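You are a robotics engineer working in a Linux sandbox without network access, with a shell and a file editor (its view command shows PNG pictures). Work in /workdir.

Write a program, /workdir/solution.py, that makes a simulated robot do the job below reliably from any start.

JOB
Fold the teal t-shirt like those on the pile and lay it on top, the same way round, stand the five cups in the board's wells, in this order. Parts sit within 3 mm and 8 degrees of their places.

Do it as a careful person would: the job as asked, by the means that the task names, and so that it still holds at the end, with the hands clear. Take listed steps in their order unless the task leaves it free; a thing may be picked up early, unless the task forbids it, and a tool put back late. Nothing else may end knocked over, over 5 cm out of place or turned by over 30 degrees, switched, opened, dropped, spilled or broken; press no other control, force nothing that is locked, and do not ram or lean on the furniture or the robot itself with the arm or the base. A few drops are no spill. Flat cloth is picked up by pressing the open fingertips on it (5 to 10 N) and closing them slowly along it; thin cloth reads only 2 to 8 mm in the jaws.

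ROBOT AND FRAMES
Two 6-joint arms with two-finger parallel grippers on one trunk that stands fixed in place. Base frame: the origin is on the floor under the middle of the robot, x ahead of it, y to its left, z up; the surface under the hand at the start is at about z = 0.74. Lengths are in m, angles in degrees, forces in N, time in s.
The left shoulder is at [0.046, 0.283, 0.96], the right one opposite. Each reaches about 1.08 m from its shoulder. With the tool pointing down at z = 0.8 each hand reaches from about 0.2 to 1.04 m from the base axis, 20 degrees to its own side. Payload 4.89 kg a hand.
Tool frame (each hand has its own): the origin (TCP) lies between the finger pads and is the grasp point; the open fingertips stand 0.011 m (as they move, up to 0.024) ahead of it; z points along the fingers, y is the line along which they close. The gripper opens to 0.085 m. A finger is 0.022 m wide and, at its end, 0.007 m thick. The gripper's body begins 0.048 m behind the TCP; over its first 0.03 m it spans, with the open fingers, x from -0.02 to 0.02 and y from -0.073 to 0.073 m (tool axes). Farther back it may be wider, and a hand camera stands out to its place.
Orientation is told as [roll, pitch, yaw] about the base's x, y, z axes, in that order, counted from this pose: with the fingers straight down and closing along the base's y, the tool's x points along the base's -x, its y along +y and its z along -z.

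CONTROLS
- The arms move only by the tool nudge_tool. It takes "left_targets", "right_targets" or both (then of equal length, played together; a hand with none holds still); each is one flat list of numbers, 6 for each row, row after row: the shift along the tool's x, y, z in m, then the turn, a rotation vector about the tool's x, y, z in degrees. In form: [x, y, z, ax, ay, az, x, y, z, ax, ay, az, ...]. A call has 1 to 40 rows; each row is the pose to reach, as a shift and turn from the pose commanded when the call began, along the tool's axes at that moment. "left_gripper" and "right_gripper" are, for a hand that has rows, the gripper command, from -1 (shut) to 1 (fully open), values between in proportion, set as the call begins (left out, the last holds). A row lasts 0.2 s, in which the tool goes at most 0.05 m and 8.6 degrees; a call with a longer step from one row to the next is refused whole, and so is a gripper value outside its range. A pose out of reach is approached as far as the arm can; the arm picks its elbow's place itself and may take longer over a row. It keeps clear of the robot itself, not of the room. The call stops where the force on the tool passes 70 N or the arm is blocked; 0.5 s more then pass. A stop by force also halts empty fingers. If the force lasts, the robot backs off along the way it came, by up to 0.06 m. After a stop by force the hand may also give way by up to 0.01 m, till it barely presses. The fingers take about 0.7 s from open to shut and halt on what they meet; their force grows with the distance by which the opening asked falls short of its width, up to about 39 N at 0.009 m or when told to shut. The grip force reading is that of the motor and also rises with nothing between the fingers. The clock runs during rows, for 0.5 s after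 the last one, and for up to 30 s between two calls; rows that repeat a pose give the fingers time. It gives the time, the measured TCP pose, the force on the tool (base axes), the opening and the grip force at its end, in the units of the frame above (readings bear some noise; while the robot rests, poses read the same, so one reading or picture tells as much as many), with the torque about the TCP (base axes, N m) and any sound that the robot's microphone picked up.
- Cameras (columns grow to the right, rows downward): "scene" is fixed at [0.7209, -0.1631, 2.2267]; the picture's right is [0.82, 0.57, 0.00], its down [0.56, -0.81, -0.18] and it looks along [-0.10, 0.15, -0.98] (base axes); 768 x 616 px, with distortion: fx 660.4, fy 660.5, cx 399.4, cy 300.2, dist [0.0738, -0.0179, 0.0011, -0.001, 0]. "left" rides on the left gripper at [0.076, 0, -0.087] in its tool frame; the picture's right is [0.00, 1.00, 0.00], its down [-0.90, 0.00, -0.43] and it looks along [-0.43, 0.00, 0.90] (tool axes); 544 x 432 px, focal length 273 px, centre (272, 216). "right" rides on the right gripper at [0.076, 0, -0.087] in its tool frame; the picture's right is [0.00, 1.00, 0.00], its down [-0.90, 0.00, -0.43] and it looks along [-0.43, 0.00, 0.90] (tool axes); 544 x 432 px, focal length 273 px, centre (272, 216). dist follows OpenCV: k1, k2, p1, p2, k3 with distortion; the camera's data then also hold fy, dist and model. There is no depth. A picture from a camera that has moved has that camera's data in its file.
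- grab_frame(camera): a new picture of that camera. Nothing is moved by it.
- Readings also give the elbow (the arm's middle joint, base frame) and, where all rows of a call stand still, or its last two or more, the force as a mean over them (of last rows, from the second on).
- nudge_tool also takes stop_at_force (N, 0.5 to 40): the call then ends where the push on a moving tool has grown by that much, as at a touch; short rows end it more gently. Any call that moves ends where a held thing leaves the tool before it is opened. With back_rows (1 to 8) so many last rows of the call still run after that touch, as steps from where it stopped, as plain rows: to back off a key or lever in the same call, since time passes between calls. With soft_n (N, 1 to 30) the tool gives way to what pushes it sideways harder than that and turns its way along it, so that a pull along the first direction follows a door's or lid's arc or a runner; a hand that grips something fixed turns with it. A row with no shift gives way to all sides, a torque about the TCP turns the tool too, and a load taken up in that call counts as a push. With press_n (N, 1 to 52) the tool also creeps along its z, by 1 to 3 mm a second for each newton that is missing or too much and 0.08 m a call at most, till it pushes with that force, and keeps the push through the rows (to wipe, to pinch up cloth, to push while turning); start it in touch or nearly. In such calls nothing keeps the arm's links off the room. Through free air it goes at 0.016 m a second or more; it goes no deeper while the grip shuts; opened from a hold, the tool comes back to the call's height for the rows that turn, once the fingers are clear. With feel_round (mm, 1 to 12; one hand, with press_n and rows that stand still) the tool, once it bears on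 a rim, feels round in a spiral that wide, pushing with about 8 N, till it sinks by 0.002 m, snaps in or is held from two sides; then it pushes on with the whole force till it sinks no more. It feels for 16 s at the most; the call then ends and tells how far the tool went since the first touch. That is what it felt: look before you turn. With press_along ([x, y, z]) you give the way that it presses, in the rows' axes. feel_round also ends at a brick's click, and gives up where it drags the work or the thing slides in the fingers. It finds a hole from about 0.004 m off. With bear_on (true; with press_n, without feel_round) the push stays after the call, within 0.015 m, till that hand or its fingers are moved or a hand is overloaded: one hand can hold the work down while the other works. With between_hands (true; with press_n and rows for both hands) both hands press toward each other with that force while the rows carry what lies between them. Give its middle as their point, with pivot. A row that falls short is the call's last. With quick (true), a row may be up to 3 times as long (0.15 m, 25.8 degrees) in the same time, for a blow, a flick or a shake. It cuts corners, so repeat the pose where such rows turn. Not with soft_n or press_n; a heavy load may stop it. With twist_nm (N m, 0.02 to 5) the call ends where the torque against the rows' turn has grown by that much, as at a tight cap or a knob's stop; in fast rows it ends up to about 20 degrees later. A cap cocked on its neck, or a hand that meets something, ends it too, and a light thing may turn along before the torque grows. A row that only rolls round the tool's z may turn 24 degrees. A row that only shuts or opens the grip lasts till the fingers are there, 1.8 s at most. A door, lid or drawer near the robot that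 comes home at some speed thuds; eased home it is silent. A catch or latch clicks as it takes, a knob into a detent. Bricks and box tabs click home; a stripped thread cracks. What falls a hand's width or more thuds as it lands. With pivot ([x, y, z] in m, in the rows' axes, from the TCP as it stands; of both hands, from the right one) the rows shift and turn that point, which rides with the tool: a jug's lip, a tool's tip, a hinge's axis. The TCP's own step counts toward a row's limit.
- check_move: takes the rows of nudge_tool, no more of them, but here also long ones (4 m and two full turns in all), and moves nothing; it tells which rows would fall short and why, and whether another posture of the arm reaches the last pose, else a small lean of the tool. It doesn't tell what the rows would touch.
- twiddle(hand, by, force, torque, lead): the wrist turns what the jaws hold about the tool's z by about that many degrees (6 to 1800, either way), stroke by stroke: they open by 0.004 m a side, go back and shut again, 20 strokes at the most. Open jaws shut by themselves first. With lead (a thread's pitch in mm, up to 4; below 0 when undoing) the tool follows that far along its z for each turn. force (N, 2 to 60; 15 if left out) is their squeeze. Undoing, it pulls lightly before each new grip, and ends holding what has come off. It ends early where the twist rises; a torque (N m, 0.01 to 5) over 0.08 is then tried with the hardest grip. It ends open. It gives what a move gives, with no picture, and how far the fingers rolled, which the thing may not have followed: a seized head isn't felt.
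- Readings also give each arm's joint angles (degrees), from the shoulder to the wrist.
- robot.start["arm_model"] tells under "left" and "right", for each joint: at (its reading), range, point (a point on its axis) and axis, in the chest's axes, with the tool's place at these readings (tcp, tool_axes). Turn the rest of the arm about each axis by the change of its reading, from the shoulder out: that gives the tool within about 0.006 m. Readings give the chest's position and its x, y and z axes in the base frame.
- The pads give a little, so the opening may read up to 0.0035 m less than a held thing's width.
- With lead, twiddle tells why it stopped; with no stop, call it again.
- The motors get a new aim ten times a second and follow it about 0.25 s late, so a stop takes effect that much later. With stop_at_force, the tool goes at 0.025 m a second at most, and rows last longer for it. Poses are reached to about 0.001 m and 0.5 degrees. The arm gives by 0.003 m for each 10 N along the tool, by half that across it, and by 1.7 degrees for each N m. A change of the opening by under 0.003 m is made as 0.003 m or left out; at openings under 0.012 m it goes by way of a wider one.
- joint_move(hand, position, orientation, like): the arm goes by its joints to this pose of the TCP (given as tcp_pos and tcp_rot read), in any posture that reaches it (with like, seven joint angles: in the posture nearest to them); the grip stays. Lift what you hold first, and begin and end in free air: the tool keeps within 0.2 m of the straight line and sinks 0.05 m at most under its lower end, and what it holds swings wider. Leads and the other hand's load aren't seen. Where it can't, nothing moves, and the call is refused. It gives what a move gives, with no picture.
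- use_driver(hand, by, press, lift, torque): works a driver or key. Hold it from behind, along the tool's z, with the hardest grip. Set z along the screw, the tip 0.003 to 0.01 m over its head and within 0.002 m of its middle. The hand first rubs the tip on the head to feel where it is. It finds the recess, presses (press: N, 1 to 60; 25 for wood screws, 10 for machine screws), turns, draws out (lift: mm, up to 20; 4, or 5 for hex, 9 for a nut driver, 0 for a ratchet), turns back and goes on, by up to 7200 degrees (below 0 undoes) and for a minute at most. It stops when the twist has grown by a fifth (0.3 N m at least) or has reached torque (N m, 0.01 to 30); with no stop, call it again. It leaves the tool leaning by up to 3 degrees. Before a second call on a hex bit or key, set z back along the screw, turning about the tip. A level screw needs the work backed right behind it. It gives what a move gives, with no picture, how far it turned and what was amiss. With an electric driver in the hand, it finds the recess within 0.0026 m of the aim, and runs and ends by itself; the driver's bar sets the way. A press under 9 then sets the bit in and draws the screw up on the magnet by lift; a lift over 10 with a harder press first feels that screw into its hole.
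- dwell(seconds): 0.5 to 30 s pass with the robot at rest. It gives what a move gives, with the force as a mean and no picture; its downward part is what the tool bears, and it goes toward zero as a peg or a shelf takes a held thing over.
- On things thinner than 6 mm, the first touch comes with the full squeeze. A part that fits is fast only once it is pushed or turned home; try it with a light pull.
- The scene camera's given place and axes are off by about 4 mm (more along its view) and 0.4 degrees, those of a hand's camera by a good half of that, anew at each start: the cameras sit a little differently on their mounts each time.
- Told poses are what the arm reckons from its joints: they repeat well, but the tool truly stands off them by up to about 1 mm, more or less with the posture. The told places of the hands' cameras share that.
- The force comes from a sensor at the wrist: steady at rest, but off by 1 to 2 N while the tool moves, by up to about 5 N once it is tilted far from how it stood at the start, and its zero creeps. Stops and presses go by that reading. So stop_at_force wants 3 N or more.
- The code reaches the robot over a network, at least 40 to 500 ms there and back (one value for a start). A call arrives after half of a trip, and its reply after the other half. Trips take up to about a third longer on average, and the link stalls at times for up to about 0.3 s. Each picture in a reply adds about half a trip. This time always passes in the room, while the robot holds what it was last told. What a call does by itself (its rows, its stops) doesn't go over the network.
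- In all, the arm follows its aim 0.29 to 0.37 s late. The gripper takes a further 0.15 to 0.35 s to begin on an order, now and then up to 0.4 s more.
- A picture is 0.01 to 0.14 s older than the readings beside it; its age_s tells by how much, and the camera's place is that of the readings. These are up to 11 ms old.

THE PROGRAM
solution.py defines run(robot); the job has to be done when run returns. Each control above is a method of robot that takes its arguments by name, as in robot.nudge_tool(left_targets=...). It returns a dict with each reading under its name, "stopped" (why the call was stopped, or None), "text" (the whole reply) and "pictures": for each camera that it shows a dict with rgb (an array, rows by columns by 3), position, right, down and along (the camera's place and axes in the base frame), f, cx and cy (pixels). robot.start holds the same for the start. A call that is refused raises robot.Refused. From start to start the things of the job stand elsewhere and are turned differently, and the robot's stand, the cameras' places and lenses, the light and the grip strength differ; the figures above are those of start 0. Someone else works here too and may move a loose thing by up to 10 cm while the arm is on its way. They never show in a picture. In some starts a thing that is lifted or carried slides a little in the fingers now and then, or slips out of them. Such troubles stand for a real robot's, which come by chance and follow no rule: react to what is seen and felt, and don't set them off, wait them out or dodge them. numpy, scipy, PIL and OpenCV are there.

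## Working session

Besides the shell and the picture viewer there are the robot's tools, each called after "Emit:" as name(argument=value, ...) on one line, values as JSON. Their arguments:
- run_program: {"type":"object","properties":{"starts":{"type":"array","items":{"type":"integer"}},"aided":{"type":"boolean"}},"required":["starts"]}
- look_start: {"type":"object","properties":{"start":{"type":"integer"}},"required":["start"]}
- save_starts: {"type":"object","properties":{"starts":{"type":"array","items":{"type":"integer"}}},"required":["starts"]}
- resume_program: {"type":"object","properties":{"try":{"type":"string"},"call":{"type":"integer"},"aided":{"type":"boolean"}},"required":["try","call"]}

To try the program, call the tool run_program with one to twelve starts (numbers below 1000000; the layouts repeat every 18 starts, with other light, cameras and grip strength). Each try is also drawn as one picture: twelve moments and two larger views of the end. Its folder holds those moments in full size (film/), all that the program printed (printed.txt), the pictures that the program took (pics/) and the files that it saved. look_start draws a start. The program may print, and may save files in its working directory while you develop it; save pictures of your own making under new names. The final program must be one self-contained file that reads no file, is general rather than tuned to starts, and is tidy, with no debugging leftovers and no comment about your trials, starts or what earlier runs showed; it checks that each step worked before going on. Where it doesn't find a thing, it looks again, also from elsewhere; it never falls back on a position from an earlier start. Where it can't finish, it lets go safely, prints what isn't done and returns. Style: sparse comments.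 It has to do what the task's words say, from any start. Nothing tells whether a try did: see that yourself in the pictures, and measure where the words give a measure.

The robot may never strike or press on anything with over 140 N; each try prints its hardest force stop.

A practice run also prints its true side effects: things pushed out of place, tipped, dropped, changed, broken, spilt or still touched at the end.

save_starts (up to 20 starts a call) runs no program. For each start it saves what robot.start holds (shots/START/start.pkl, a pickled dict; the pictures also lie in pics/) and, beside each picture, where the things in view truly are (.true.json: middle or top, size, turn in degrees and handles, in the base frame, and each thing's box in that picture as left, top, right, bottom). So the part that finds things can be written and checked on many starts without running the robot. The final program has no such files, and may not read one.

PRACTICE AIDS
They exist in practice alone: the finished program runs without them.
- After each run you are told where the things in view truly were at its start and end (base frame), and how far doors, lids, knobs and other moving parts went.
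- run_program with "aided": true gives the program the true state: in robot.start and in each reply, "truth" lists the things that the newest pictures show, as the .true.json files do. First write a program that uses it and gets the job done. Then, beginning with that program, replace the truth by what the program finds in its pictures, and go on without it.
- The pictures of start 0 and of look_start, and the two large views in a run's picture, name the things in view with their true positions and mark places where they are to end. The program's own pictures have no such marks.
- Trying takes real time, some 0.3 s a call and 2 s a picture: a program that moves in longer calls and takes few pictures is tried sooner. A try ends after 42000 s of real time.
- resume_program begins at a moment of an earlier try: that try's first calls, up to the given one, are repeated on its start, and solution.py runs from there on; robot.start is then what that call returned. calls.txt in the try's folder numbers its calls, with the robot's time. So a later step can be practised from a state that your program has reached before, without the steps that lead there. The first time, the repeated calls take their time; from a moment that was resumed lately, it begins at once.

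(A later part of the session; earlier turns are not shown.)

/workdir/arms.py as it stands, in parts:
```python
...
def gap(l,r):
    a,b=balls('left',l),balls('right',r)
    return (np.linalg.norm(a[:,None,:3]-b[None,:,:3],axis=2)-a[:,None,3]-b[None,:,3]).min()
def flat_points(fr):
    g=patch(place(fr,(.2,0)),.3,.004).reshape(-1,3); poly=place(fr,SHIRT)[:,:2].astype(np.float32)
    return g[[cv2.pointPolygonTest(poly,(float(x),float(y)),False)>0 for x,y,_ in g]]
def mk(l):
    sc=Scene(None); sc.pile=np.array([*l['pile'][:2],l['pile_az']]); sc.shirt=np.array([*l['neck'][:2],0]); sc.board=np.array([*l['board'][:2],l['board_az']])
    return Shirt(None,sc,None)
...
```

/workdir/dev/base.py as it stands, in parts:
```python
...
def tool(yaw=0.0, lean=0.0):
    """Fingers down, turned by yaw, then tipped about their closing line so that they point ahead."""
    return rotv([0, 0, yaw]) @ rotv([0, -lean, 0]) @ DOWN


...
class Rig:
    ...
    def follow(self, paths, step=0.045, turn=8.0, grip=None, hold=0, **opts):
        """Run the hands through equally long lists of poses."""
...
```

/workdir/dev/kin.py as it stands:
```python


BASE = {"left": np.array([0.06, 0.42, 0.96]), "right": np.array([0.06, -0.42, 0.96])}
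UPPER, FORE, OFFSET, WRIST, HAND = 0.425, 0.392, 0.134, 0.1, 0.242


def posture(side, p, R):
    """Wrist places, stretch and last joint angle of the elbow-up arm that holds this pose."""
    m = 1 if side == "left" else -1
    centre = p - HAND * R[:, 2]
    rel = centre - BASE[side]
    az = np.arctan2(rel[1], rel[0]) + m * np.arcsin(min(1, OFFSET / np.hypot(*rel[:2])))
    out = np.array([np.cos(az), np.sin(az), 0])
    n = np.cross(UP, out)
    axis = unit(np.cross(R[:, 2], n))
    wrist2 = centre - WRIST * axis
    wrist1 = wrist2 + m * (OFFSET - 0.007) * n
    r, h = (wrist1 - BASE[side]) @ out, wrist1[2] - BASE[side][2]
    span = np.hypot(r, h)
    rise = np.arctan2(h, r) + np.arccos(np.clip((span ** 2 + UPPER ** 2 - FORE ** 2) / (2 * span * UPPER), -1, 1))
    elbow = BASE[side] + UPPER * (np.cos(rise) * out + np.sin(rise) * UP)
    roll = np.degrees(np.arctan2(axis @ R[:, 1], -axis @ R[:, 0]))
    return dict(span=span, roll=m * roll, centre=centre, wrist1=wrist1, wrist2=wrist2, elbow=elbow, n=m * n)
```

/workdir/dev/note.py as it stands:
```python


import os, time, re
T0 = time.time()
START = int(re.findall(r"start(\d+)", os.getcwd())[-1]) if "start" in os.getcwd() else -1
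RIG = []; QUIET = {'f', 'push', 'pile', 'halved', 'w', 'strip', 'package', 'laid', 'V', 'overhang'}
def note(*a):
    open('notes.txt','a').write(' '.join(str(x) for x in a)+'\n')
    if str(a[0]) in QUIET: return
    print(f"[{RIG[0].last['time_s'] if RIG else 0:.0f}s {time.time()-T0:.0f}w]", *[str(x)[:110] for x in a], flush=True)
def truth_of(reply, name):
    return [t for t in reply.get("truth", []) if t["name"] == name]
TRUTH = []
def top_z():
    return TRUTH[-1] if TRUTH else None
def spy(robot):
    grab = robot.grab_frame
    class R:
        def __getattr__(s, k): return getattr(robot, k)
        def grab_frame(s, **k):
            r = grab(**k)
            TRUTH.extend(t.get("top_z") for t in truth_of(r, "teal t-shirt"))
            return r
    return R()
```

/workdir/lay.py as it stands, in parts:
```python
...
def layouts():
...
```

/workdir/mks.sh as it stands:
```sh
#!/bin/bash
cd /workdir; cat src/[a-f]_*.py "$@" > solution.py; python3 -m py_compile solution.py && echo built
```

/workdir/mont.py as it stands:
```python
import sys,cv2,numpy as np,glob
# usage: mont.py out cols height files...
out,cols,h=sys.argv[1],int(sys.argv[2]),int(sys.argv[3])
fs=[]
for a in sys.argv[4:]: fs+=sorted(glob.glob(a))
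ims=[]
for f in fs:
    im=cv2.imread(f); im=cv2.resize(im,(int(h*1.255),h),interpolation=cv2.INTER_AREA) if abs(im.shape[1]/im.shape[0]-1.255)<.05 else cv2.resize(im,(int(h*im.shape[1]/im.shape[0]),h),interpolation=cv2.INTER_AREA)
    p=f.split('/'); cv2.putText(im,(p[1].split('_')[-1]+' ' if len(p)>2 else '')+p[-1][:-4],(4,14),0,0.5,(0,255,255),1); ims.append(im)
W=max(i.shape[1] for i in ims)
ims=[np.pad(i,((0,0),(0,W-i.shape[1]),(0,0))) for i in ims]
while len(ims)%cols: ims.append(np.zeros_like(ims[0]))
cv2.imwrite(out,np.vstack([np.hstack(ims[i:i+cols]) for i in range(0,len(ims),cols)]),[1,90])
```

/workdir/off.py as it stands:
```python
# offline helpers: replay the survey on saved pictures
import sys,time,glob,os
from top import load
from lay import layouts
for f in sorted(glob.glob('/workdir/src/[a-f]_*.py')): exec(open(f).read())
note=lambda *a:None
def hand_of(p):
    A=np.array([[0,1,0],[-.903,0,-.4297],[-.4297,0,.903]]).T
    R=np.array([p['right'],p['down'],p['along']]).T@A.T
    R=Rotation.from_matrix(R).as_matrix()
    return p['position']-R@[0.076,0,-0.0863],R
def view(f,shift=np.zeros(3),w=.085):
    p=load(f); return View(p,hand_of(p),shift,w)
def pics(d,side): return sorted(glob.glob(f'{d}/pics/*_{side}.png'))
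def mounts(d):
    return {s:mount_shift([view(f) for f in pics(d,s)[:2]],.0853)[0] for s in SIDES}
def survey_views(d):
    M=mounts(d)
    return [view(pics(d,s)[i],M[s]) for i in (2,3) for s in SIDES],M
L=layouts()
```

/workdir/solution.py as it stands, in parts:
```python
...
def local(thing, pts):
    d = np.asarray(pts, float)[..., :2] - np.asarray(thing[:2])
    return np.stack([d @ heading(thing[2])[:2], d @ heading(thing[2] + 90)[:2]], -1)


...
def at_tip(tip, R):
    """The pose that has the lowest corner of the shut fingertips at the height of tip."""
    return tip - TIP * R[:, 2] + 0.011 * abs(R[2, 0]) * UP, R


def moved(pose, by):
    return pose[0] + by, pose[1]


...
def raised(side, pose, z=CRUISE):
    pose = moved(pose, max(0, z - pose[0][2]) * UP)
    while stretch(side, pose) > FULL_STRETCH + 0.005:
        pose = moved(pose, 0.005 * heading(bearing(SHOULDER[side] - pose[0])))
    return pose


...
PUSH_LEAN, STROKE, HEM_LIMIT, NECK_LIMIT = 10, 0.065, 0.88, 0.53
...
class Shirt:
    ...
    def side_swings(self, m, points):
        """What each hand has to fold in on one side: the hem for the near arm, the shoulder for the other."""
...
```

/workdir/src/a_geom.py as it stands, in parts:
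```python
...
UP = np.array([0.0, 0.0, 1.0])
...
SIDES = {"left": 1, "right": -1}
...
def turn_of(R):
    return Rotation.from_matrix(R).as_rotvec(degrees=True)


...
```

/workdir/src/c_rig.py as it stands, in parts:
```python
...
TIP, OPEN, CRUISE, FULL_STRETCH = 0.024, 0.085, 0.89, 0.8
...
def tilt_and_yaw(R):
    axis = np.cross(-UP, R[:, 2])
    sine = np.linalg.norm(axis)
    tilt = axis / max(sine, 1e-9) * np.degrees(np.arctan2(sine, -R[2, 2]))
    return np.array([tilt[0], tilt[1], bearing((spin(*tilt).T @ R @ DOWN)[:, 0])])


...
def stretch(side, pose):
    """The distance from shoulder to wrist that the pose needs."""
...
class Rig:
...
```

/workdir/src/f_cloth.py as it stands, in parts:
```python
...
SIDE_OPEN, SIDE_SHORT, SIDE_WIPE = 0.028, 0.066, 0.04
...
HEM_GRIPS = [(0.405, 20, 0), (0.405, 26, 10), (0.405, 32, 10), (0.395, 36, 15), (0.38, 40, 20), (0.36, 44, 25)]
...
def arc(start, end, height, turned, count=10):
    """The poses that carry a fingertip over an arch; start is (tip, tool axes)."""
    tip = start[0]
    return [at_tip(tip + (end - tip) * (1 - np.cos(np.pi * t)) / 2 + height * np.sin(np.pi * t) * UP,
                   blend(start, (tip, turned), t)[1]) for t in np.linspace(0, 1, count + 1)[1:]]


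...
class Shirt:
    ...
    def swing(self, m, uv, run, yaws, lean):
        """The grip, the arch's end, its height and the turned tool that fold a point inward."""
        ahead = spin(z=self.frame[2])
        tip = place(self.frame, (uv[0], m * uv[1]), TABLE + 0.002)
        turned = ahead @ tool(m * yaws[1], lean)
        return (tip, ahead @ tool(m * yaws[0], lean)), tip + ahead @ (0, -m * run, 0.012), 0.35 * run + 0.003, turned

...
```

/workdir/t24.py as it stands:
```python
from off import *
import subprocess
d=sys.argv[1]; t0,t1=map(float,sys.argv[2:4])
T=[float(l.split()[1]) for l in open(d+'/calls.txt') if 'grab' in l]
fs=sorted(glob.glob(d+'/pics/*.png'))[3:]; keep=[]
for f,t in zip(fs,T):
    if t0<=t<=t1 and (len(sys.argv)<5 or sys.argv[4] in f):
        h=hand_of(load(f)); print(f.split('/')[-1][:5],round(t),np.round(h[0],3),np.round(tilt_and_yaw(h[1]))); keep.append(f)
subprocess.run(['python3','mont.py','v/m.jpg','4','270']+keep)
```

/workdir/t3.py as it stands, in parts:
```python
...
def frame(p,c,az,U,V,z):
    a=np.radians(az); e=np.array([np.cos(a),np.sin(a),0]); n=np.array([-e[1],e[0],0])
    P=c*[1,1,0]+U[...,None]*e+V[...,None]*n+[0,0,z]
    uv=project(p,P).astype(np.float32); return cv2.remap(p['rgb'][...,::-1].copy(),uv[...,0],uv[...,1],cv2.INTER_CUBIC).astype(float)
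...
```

View /workdir/v/end.jpg

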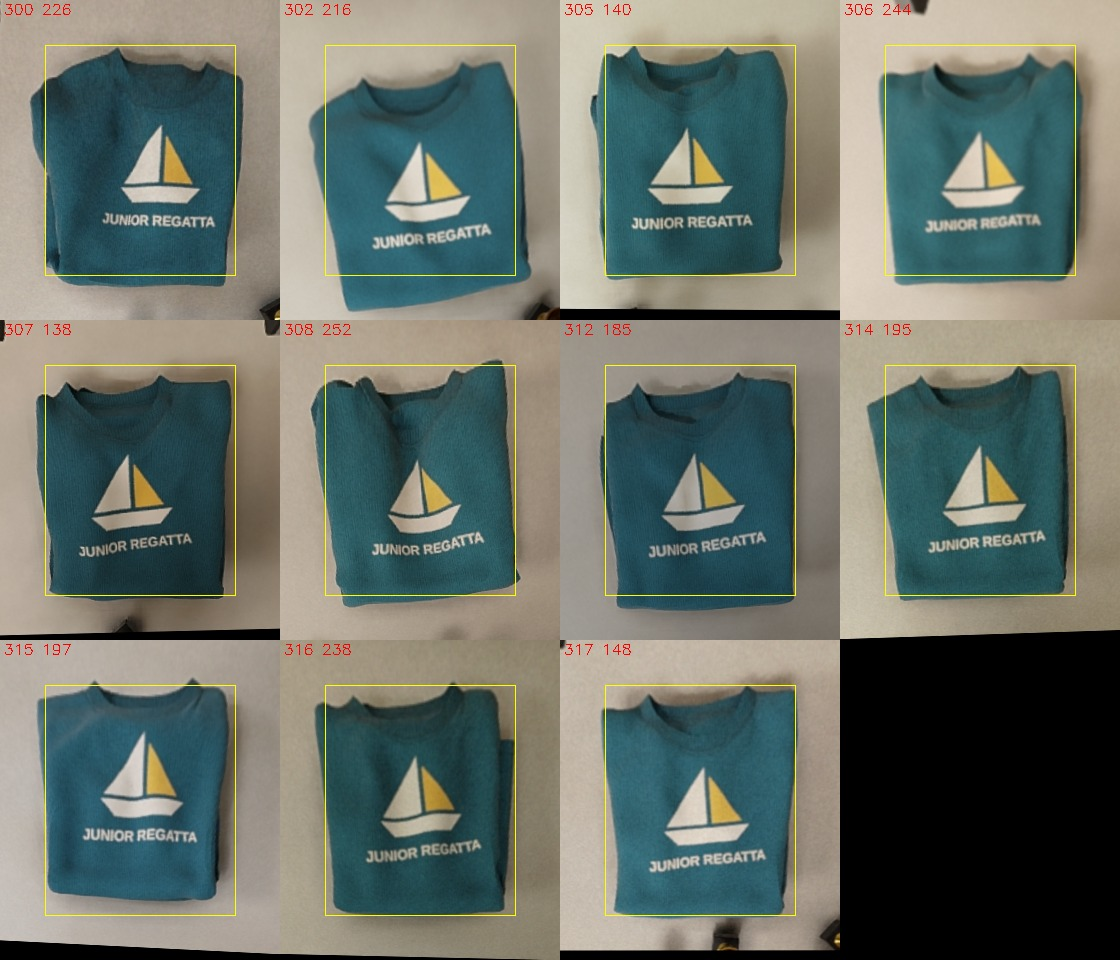

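View /workdir/runs/037_start313/film.png

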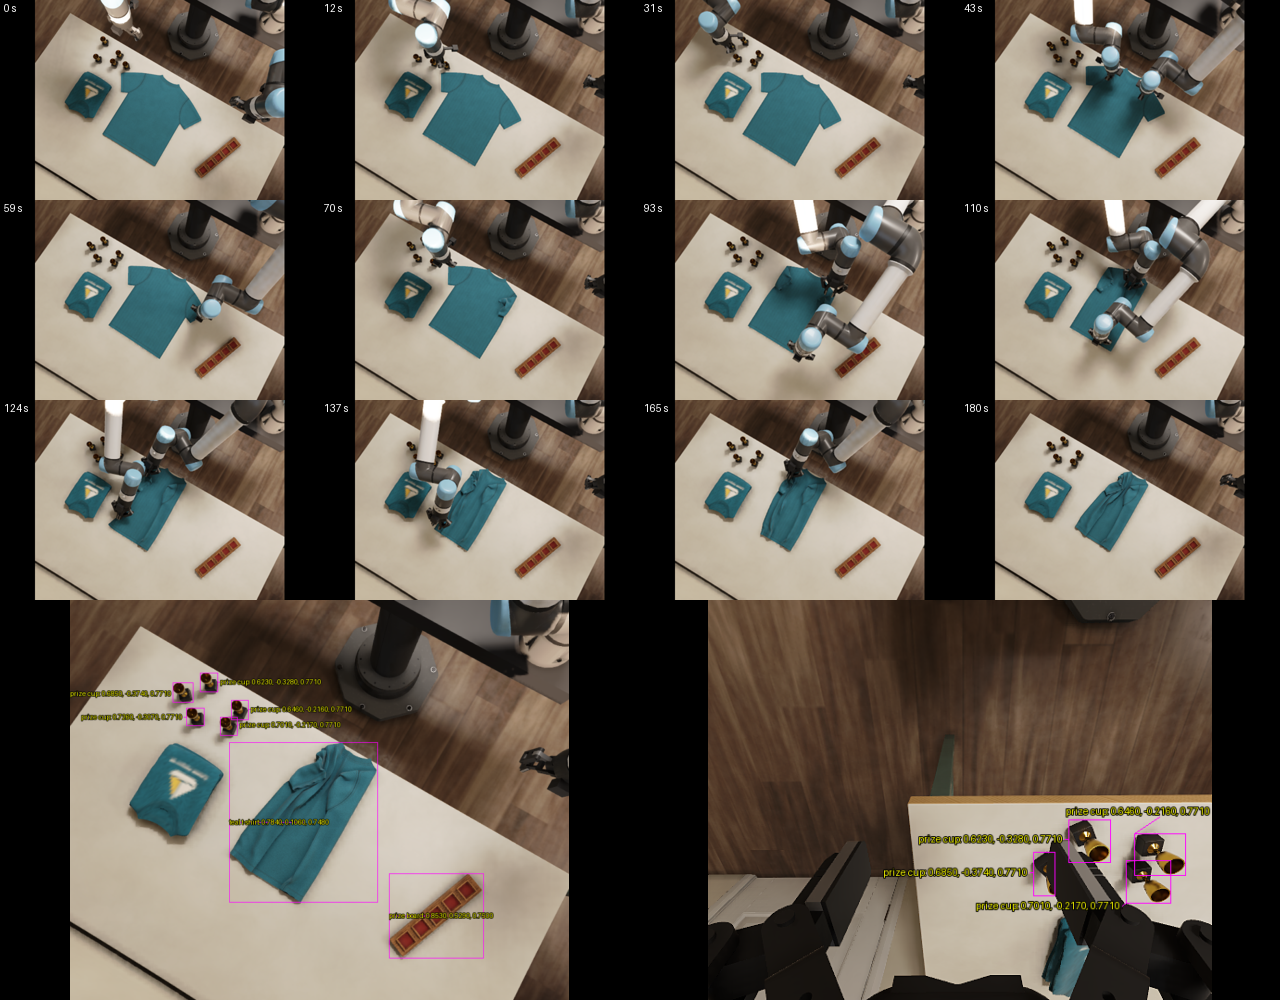

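```bash
cd /workdir && python3 t24.py runs/037_start313 78 180 left; sed -n '60,120p' runs/037_start313/calls.txt | cut -c1-150
```

```text
073_l 89 [0.71 0.11 1.22] [-0. -4. -2.]
078_l 94 [0.978 0.242 0.895] [ -0. -20.  -0.]
090_l 114 [0.71  0.105 1.219] [-0. -4. -0.]
094_l 117 [ 0.655 -0.03   0.843] [ -6. -35. -10.]
106_l 130 [0.659 0.017 0.91 ] [ -5. -33.  -9.]
109_l 131 [0.659 0.017 0.91 ] [ -6. -33.  -9.]
111_l 133 [0.667 0.112 1.224] [ 0.  5. -0.]
127_l 156 [0.714 0.103 1.217] [ 0. -4. -1.]
130_l 159 [ 0.66  -0.009  0.843] [ -6. -35.  -9.]
142_l 175 [0.713 0.11  1.218] [-0. -4.  1.]
60 89.2 s grab_frame
61 92.7 s nudge_tool
62 93.7 s nudge_tool
63 93.8 s grab_frame
64 93.9 s grab_frame
65 95.3 s nudge_tool
66 96.2 s nudge_tool
67 97.5 s nudge_tool
68 103.2 s nudge_tool
69 106.8 s nudge_tool
70 108.5 s nudge_tool
71 110.0 s nudge_tool
72 111.1 s nudge_tool
73 113.4 s nudge_tool
74 113.5 s grab_frame
75 115.8 s nudge_tool
76 117.1 s nudge_tool
77 117.2 s grab_frame
78 117.3 s grab_frame
79 118.3 s nudge_tool
80 119.4 s nudge_tool
81 120.7 s nudge_tool
82 123.6 s nudge_tool
83 124.2 s nudge_tool
84 125.7 s nudge_tool
85 127.2 s nudge_tool
86 128.5 s nudge_tool
87 130.1 s nudge_tool
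88 130.1 s grab_frame
89 131.1 s nudge_tool
90 131.2 s grab_frame
91 133.3 s nudge_tool
92 133.4 s grab_frame
93 136.0 s nudge_tool
94 137.1 s nudge_tool
95 137.2 s grab_frame
96 138.3 s nudge_tool
97 139.2 s nudge_tool
98 140.5 s nudge_tool
99 146.2 s nudge_tool
100 148.9 s nudge_tool
101 150.4 s nudge_tool
102 151.9 s nudge_tool
103 153.2 s nudge_tool
104 155.7 s nudge_tool
105 155.8 s grab_frame
106 157.8 s nudge_tool
107 159.1 s nudge_tool
108 159.1 s grab_frame
109 160.5 s nudge_tool
110 161.4 s nudge_tool
111 162.7 s nudge_tool
112 165.2 s nudge_tool
113 167.9 s nudge_tool
114 169.4 s nudge_tool
115 170.9 s nudge_tool
116 172.2 s nudge_tool
117 174.9 s nudge_tool
118 174.9 s grab_frame
119 177.8 s nudge_tool
120 179.7 s nudge_tool
```

View /workdir/v/m.jpg

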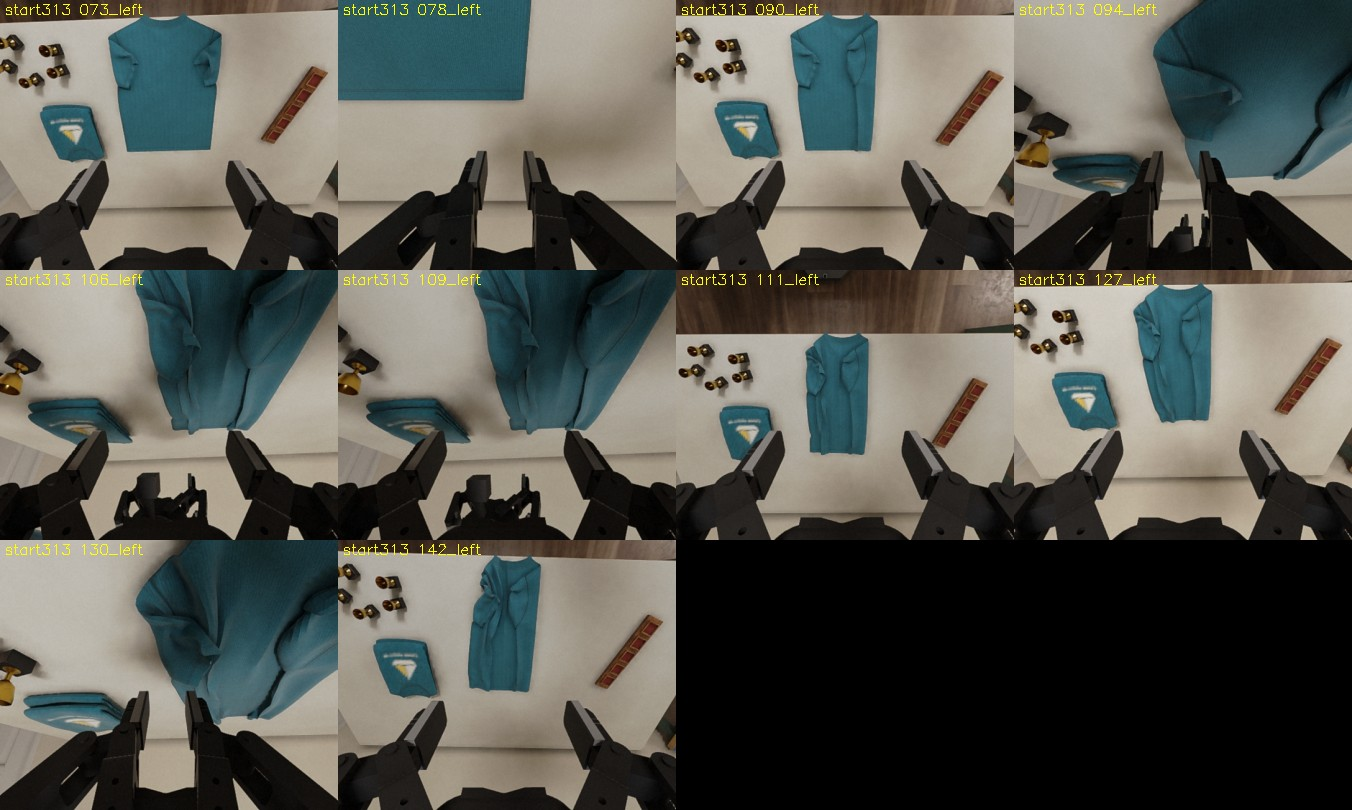

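```bash
cd /workdir && python3 t24.py runs/037_start313 113 160 >/dev/null; python3 t24.py runs/037_start313 113 160; python3 mont.py v/m.jpg 2 432 runs/037_start313/pics/{111,127}_left.png runs/037_start313/pics/11[2-9]_right.png runs/037_start313/pics/09[4-9]_right.png
```

```text
090_l 114 [0.71  0.105 1.219] [-0. -4. -0.]
094_l 117 [ 0.655 -0.03   0.843] [ -6. -35. -10.]
095_r 117 [ 0.916 -0.052  0.862] [  0. -43.   0.]
106_l 130 [0.659 0.017 0.91 ] [ -5. -33.  -9.]
109_l 131 [0.659 0.017 0.91 ] [ -6. -33.  -9.]
111_l 133 [0.667 0.112 1.224] [ 0.  5. -0.]
115_r 137 [ 0.971 -0.007  0.844] [ -1. -36.  -1.]
127_l 156 [0.714 0.103 1.217] [ 0. -4. -1.]
130_l 159 [ 0.66  -0.009  0.843] [ -6. -35.  -9.]
```

View /workdir/v/m.jpg

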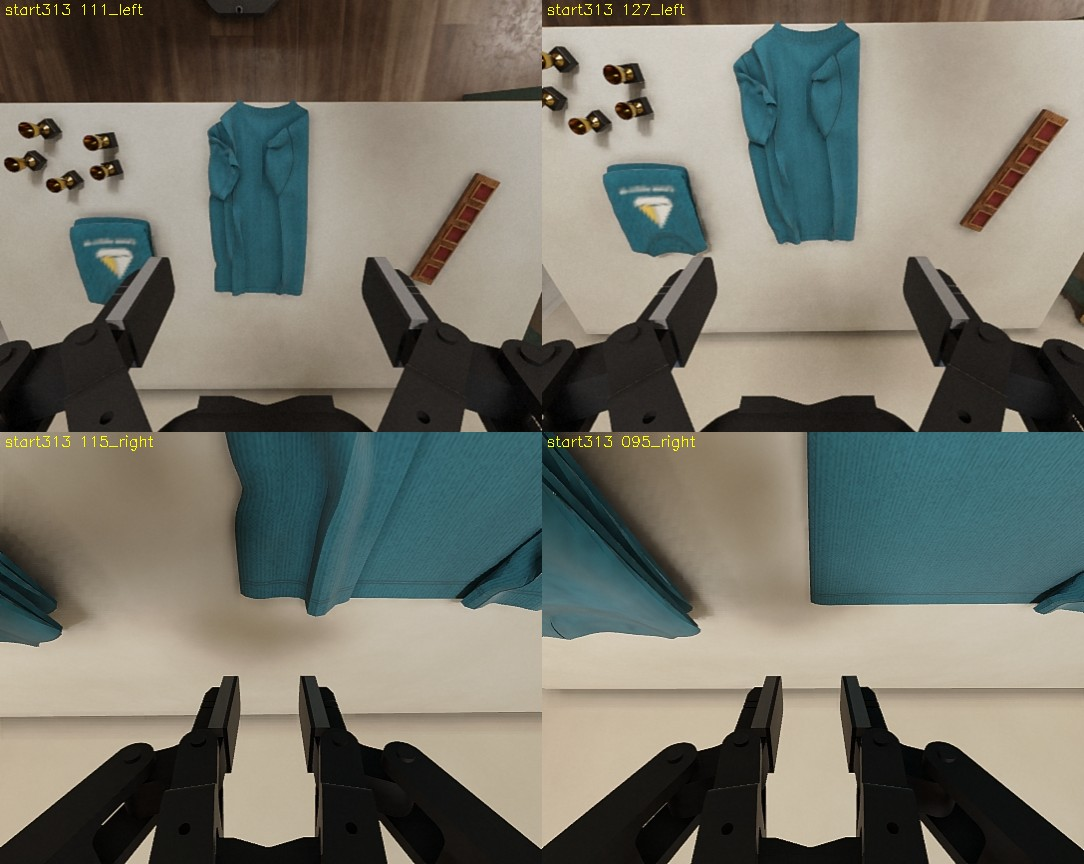

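```bash
cd /workdir && cat arms.py; cat > dev/t_res.py <<'EOF'

def run(robot):
    rig = Rig(robot); RIG.append(rig)
    print(robot.start["text"][:1500])
    for s in SIDES: print(s, np.round(rig.aim[s][0], 3), np.round(tilt_and_yaw(rig.aim[s][1])))
    paths = {}
    for side, yaw, lean in (("left", 10, 35), ("right", 25, 44)):
        p, R = rig.aim[side]
        tip = p + TIP * R[:, 2] - 0.011 * abs(R[2, 0]) * UP
        paths[side] = arc((tip, R), tip + (0, 0.1, 0.012), 0.038, tool(yaw, lean))
    rows = {}
    for side, poses in paths.items():
        p0, R0 = rig.aim[side]
        rows[side + "_targets"] = [float(x) for p, R in poses for x in (*(R0.T @ (p - p0)), *turn_of(R0.T @ R))]
    print(robot.check_move(**rows)["text"][:1200])
    print(rig.follow(paths)); print(rig.last["text"][:1500])
EOF
./mks.sh dev/note.py dev/t_res.py
```

```text
import glob,numpy as np
from lay import layouts
for f in sorted(glob.glob('/workdir/src/[a-f]_*.py')): exec(open(f).read())
exec(open('/workdir/dev/kin.py').read())
def balls(side,pose,w=.03):
    p,R=pose; q=posture(side,p,R); out=[]
    def seg(a,b,r,n=6): out.extend((*(a+(b-a)*t),r) for t in np.linspace(0,1,n))
    ax=unit(q['centre']-q['wrist2'])
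    seg(q['elbow'],q['wrist1'],.042,12)
    seg(q['wrist1']+q['n']*.055,q['wrist2'],.043); seg(q['wrist2']-ax*.055,q['centre'],.043)
    seg(q['centre']-R[:,2]*.055,p-R[:,2]*.085,.043,8)
    for m in (1,-1):
        for y,z,r in [(w/2+.002,.014,.01),(w/2+.004,-.005,.012),(w/2+.014,-.03,.016),(.048+.1*w,-.062,.018)]: out.append((*(p+R@[0,m*y,z]),r))
    out.append((*(p+R@[.076,0,-.097]),.03))
    return np.array(out)
def gap(l,r):
    a,b=balls('left',l),balls('right',r)
    return (np.linalg.norm(a[:,None,:3]-b[None,:,:3],axis=2)-a[:,None,3]-b[None,:,3]).min()
def flat_points(fr):
    g=patch(place(fr,(.2,0)),.3,.004).reshape(-1,3); poly=place(fr,SHIRT)[:,:2].astype(np.float32)
    return g[[cv2.pointPolygonTest(poly,(float(x),float(y)),False)>0 for x,y,_ in g]]
def mk(l):
    sc=Scene(None); sc.pile=np.array([*l['pile'][:2],l['pile_az']]); sc.shirt=np.array([*l['neck'][:2],0]); sc.board=np.array([*l['board'][:2],l['board_az']])
    return Shirt(None,sc,None)
if __name__=='__main__':
  import sys
  for SLEEVE_GRIP in ((.025,.055),(.004,.024)):
    for k,l in layouts().items():
        sh=mk(l); row=[]; tow=sh.tow()
        for m in (1,-1):
            sw=sh.side_swings(m,flat_points(sh.frame)); P={s:[moved(at_tip(*sw[s][0]),.075*UP),at_tip(*sw[s][0])]+arc(*sw[s]) for s in sw}
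            g=[gap(a,b) for a,b in zip(P['left'],P['right'])]
            row.append((round(float(min(g)),3),int(np.argmin(g)),round(float(max(stretch(s,p) for s in P for p in P[s])),3)))
            sh.frame=sh.frame+(0,.012+tow,0)
        print(k,row)
built
```

Emit:
resume_program(try="037_start313", call=82, aided=true)

```text
start 313: the program ran to its end; ended at 126 s after 2 calls; force stops 0; side effects: prize tee is still touched; picture: runs/038_start313/film.png
truly, at the start (base frame, m): teal t-shirt middle [0.834, 0.1, 0.742], its own corners (two of the hem, then the upper outer ends) [[1.066, 0.266, 0.742], [1.065, -0.067, 0.742], [0.719, -0.153, 0.743], [0.719, 0.352, 0.743]], the middle of its top edge [0.631, 0.1, 0.742], 100% lying open; prize board middle [0.853, 0.529, 0.75], turned 69.0 degrees; prize cup middle [0.701, -0.217, 0.771], turned -168.0 degrees; prize cup middle [0.623, -0.328, 0.771], turned -61.0 degrees; prize cup middle [0.726, -0.307, 0.771], turned -147.0 degrees; prize cup middle [0.68, -0.151, 0.771], turned 133.0 degrees; prize cup middle [0.646, -0.216, 0.771], turned -173.0 degrees; folded teal t-shirt middle [0.928, -0.238, 0.771], turned -89.0 degrees
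truly, at the end (base frame, m): teal t-shirt middle [0.787, 0.102, 0.748], its own corners (two of the hem, then the upper outer ends) [[1.015, 0.134, 0.756], [0.99, 0.02, 0.77], [0.68, 0.046, 0.745], [0.69, 0.142, 0.745]], the middle of its top edge [0.586, 0.103, 0.742], 52% lying open; prize board middle [0.853, 0.529, 0.75], turned 69.0 degrees; prize cup middle [0.623, -0.328, 0.771], turned -61.0 degrees; prize cup middle [0.726, -0.307, 0.771], turned -147.0 degrees; prize cup middle [0.685, -0.374, 0.771], turned 134.0 degrees; prize cup middle [0.646, -0.216, 0.771], turned -173.0 degrees; folded teal t-shirt middle [0.928, -0.238, 0.771], turned -89.0 degrees; folded teal t-shirt middle [0.923, -0.244, 0.75], turned -91.0 degrees
time_s: 123.6
left_tcp_pos: [0.6548, -0.0297, 0.7689]
left_tcp_rot: [0.2, -35.3, -10.0]
left_ft_force: [0.2, -0.3, 7.2]
left_ft_torque: [0.25, 0.01, 0.08]
left_gripper_width: 0.0029
left_grasp_force: 42.0
left_joint angles: [30.6, 48.4, 0.0, 99.3, 181.0, 101.9, 17.1]
left_elbow: [0.3302, 0.252, 1.242]
right_tcp_pos: [0.9326, -0.0336, 0.7667]
right_tcp_rot: [0.3, -44.3, -0.1]
right_ft_force: [0.7, 2.6, 8.3]
right_ft_torque: [0.12, 0.02, 0.0]
right_gripper_width: 0.0029
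right_grasp_force: 41.6
right_joint angles: [19.1, 70.5, 0.0, 55.5, 168.7, 102.9, 13.9]
right_elbow: [0.436, -0.283, 1.1019]
left joints allow a turn about the tool's z of: [0.0, -30.0]
right joints allow a turn about the tool's z of: [160.0, -180.0]
chest position: [-0.0002, 0.0, 0.9601]
chest axes: [[1.0, 0.0, 0.0004], [0.0, 1.0, -0.0001], [-0.0004, 0.0001, 1.0]]
left [ 0.655 -0.03   0.769] [ -6. -35. -10.]
right [ 0.933 -0.034  0.767] [  0. -44.   0.]
every row is in reach
None
time_s: 126.4
left_tcp_pos: [0.6551, 0.0654, 0.7775]
left_tcp_rot: [0.1, -34.9, 10.0]
left_ft_force: [-0.3, -0.7, 0.9]
left_ft_torque: [0.11, -0.05, -0.01]
left_gripper_width: 0.0029
left_grasp_force: 41.9
left_joint angles: [26.5, 44.0, 0.0, 105.7, 178.9, 110.0, 31.3]
left_elbow: [0.321, 0.282, 1.2661]
right_tcp_pos: [0.9338, 0.0584, 0.7739]
right_tcp_rot: [0.0, -43.7, 24.8]
right_ft_force: [1.3, 0.8, -0.1]
right_ft_torque: [-0.01, -0.02, -0.02]
right_gripper_width: 0.0029
right_grasp_force: 41.8
right_joint angles: [20.2, 73.8, 0.0, 46.6, 164.0, 86.8, -3.4]
right_elbow: [0.4409, -0.273, 1.0789]
left joints allow a turn about the tool's z of: [200.0, -140.0]
right joints allow a turn about the tool's z of: [170.0, -170.0]
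chest position: [0.0001, -0.0001, 0.9601]
chest axes: [[1.0, 0.0, 0.0], [0.0, 1.0, 0.0], [0.0, 0.0, 1.0]]
```

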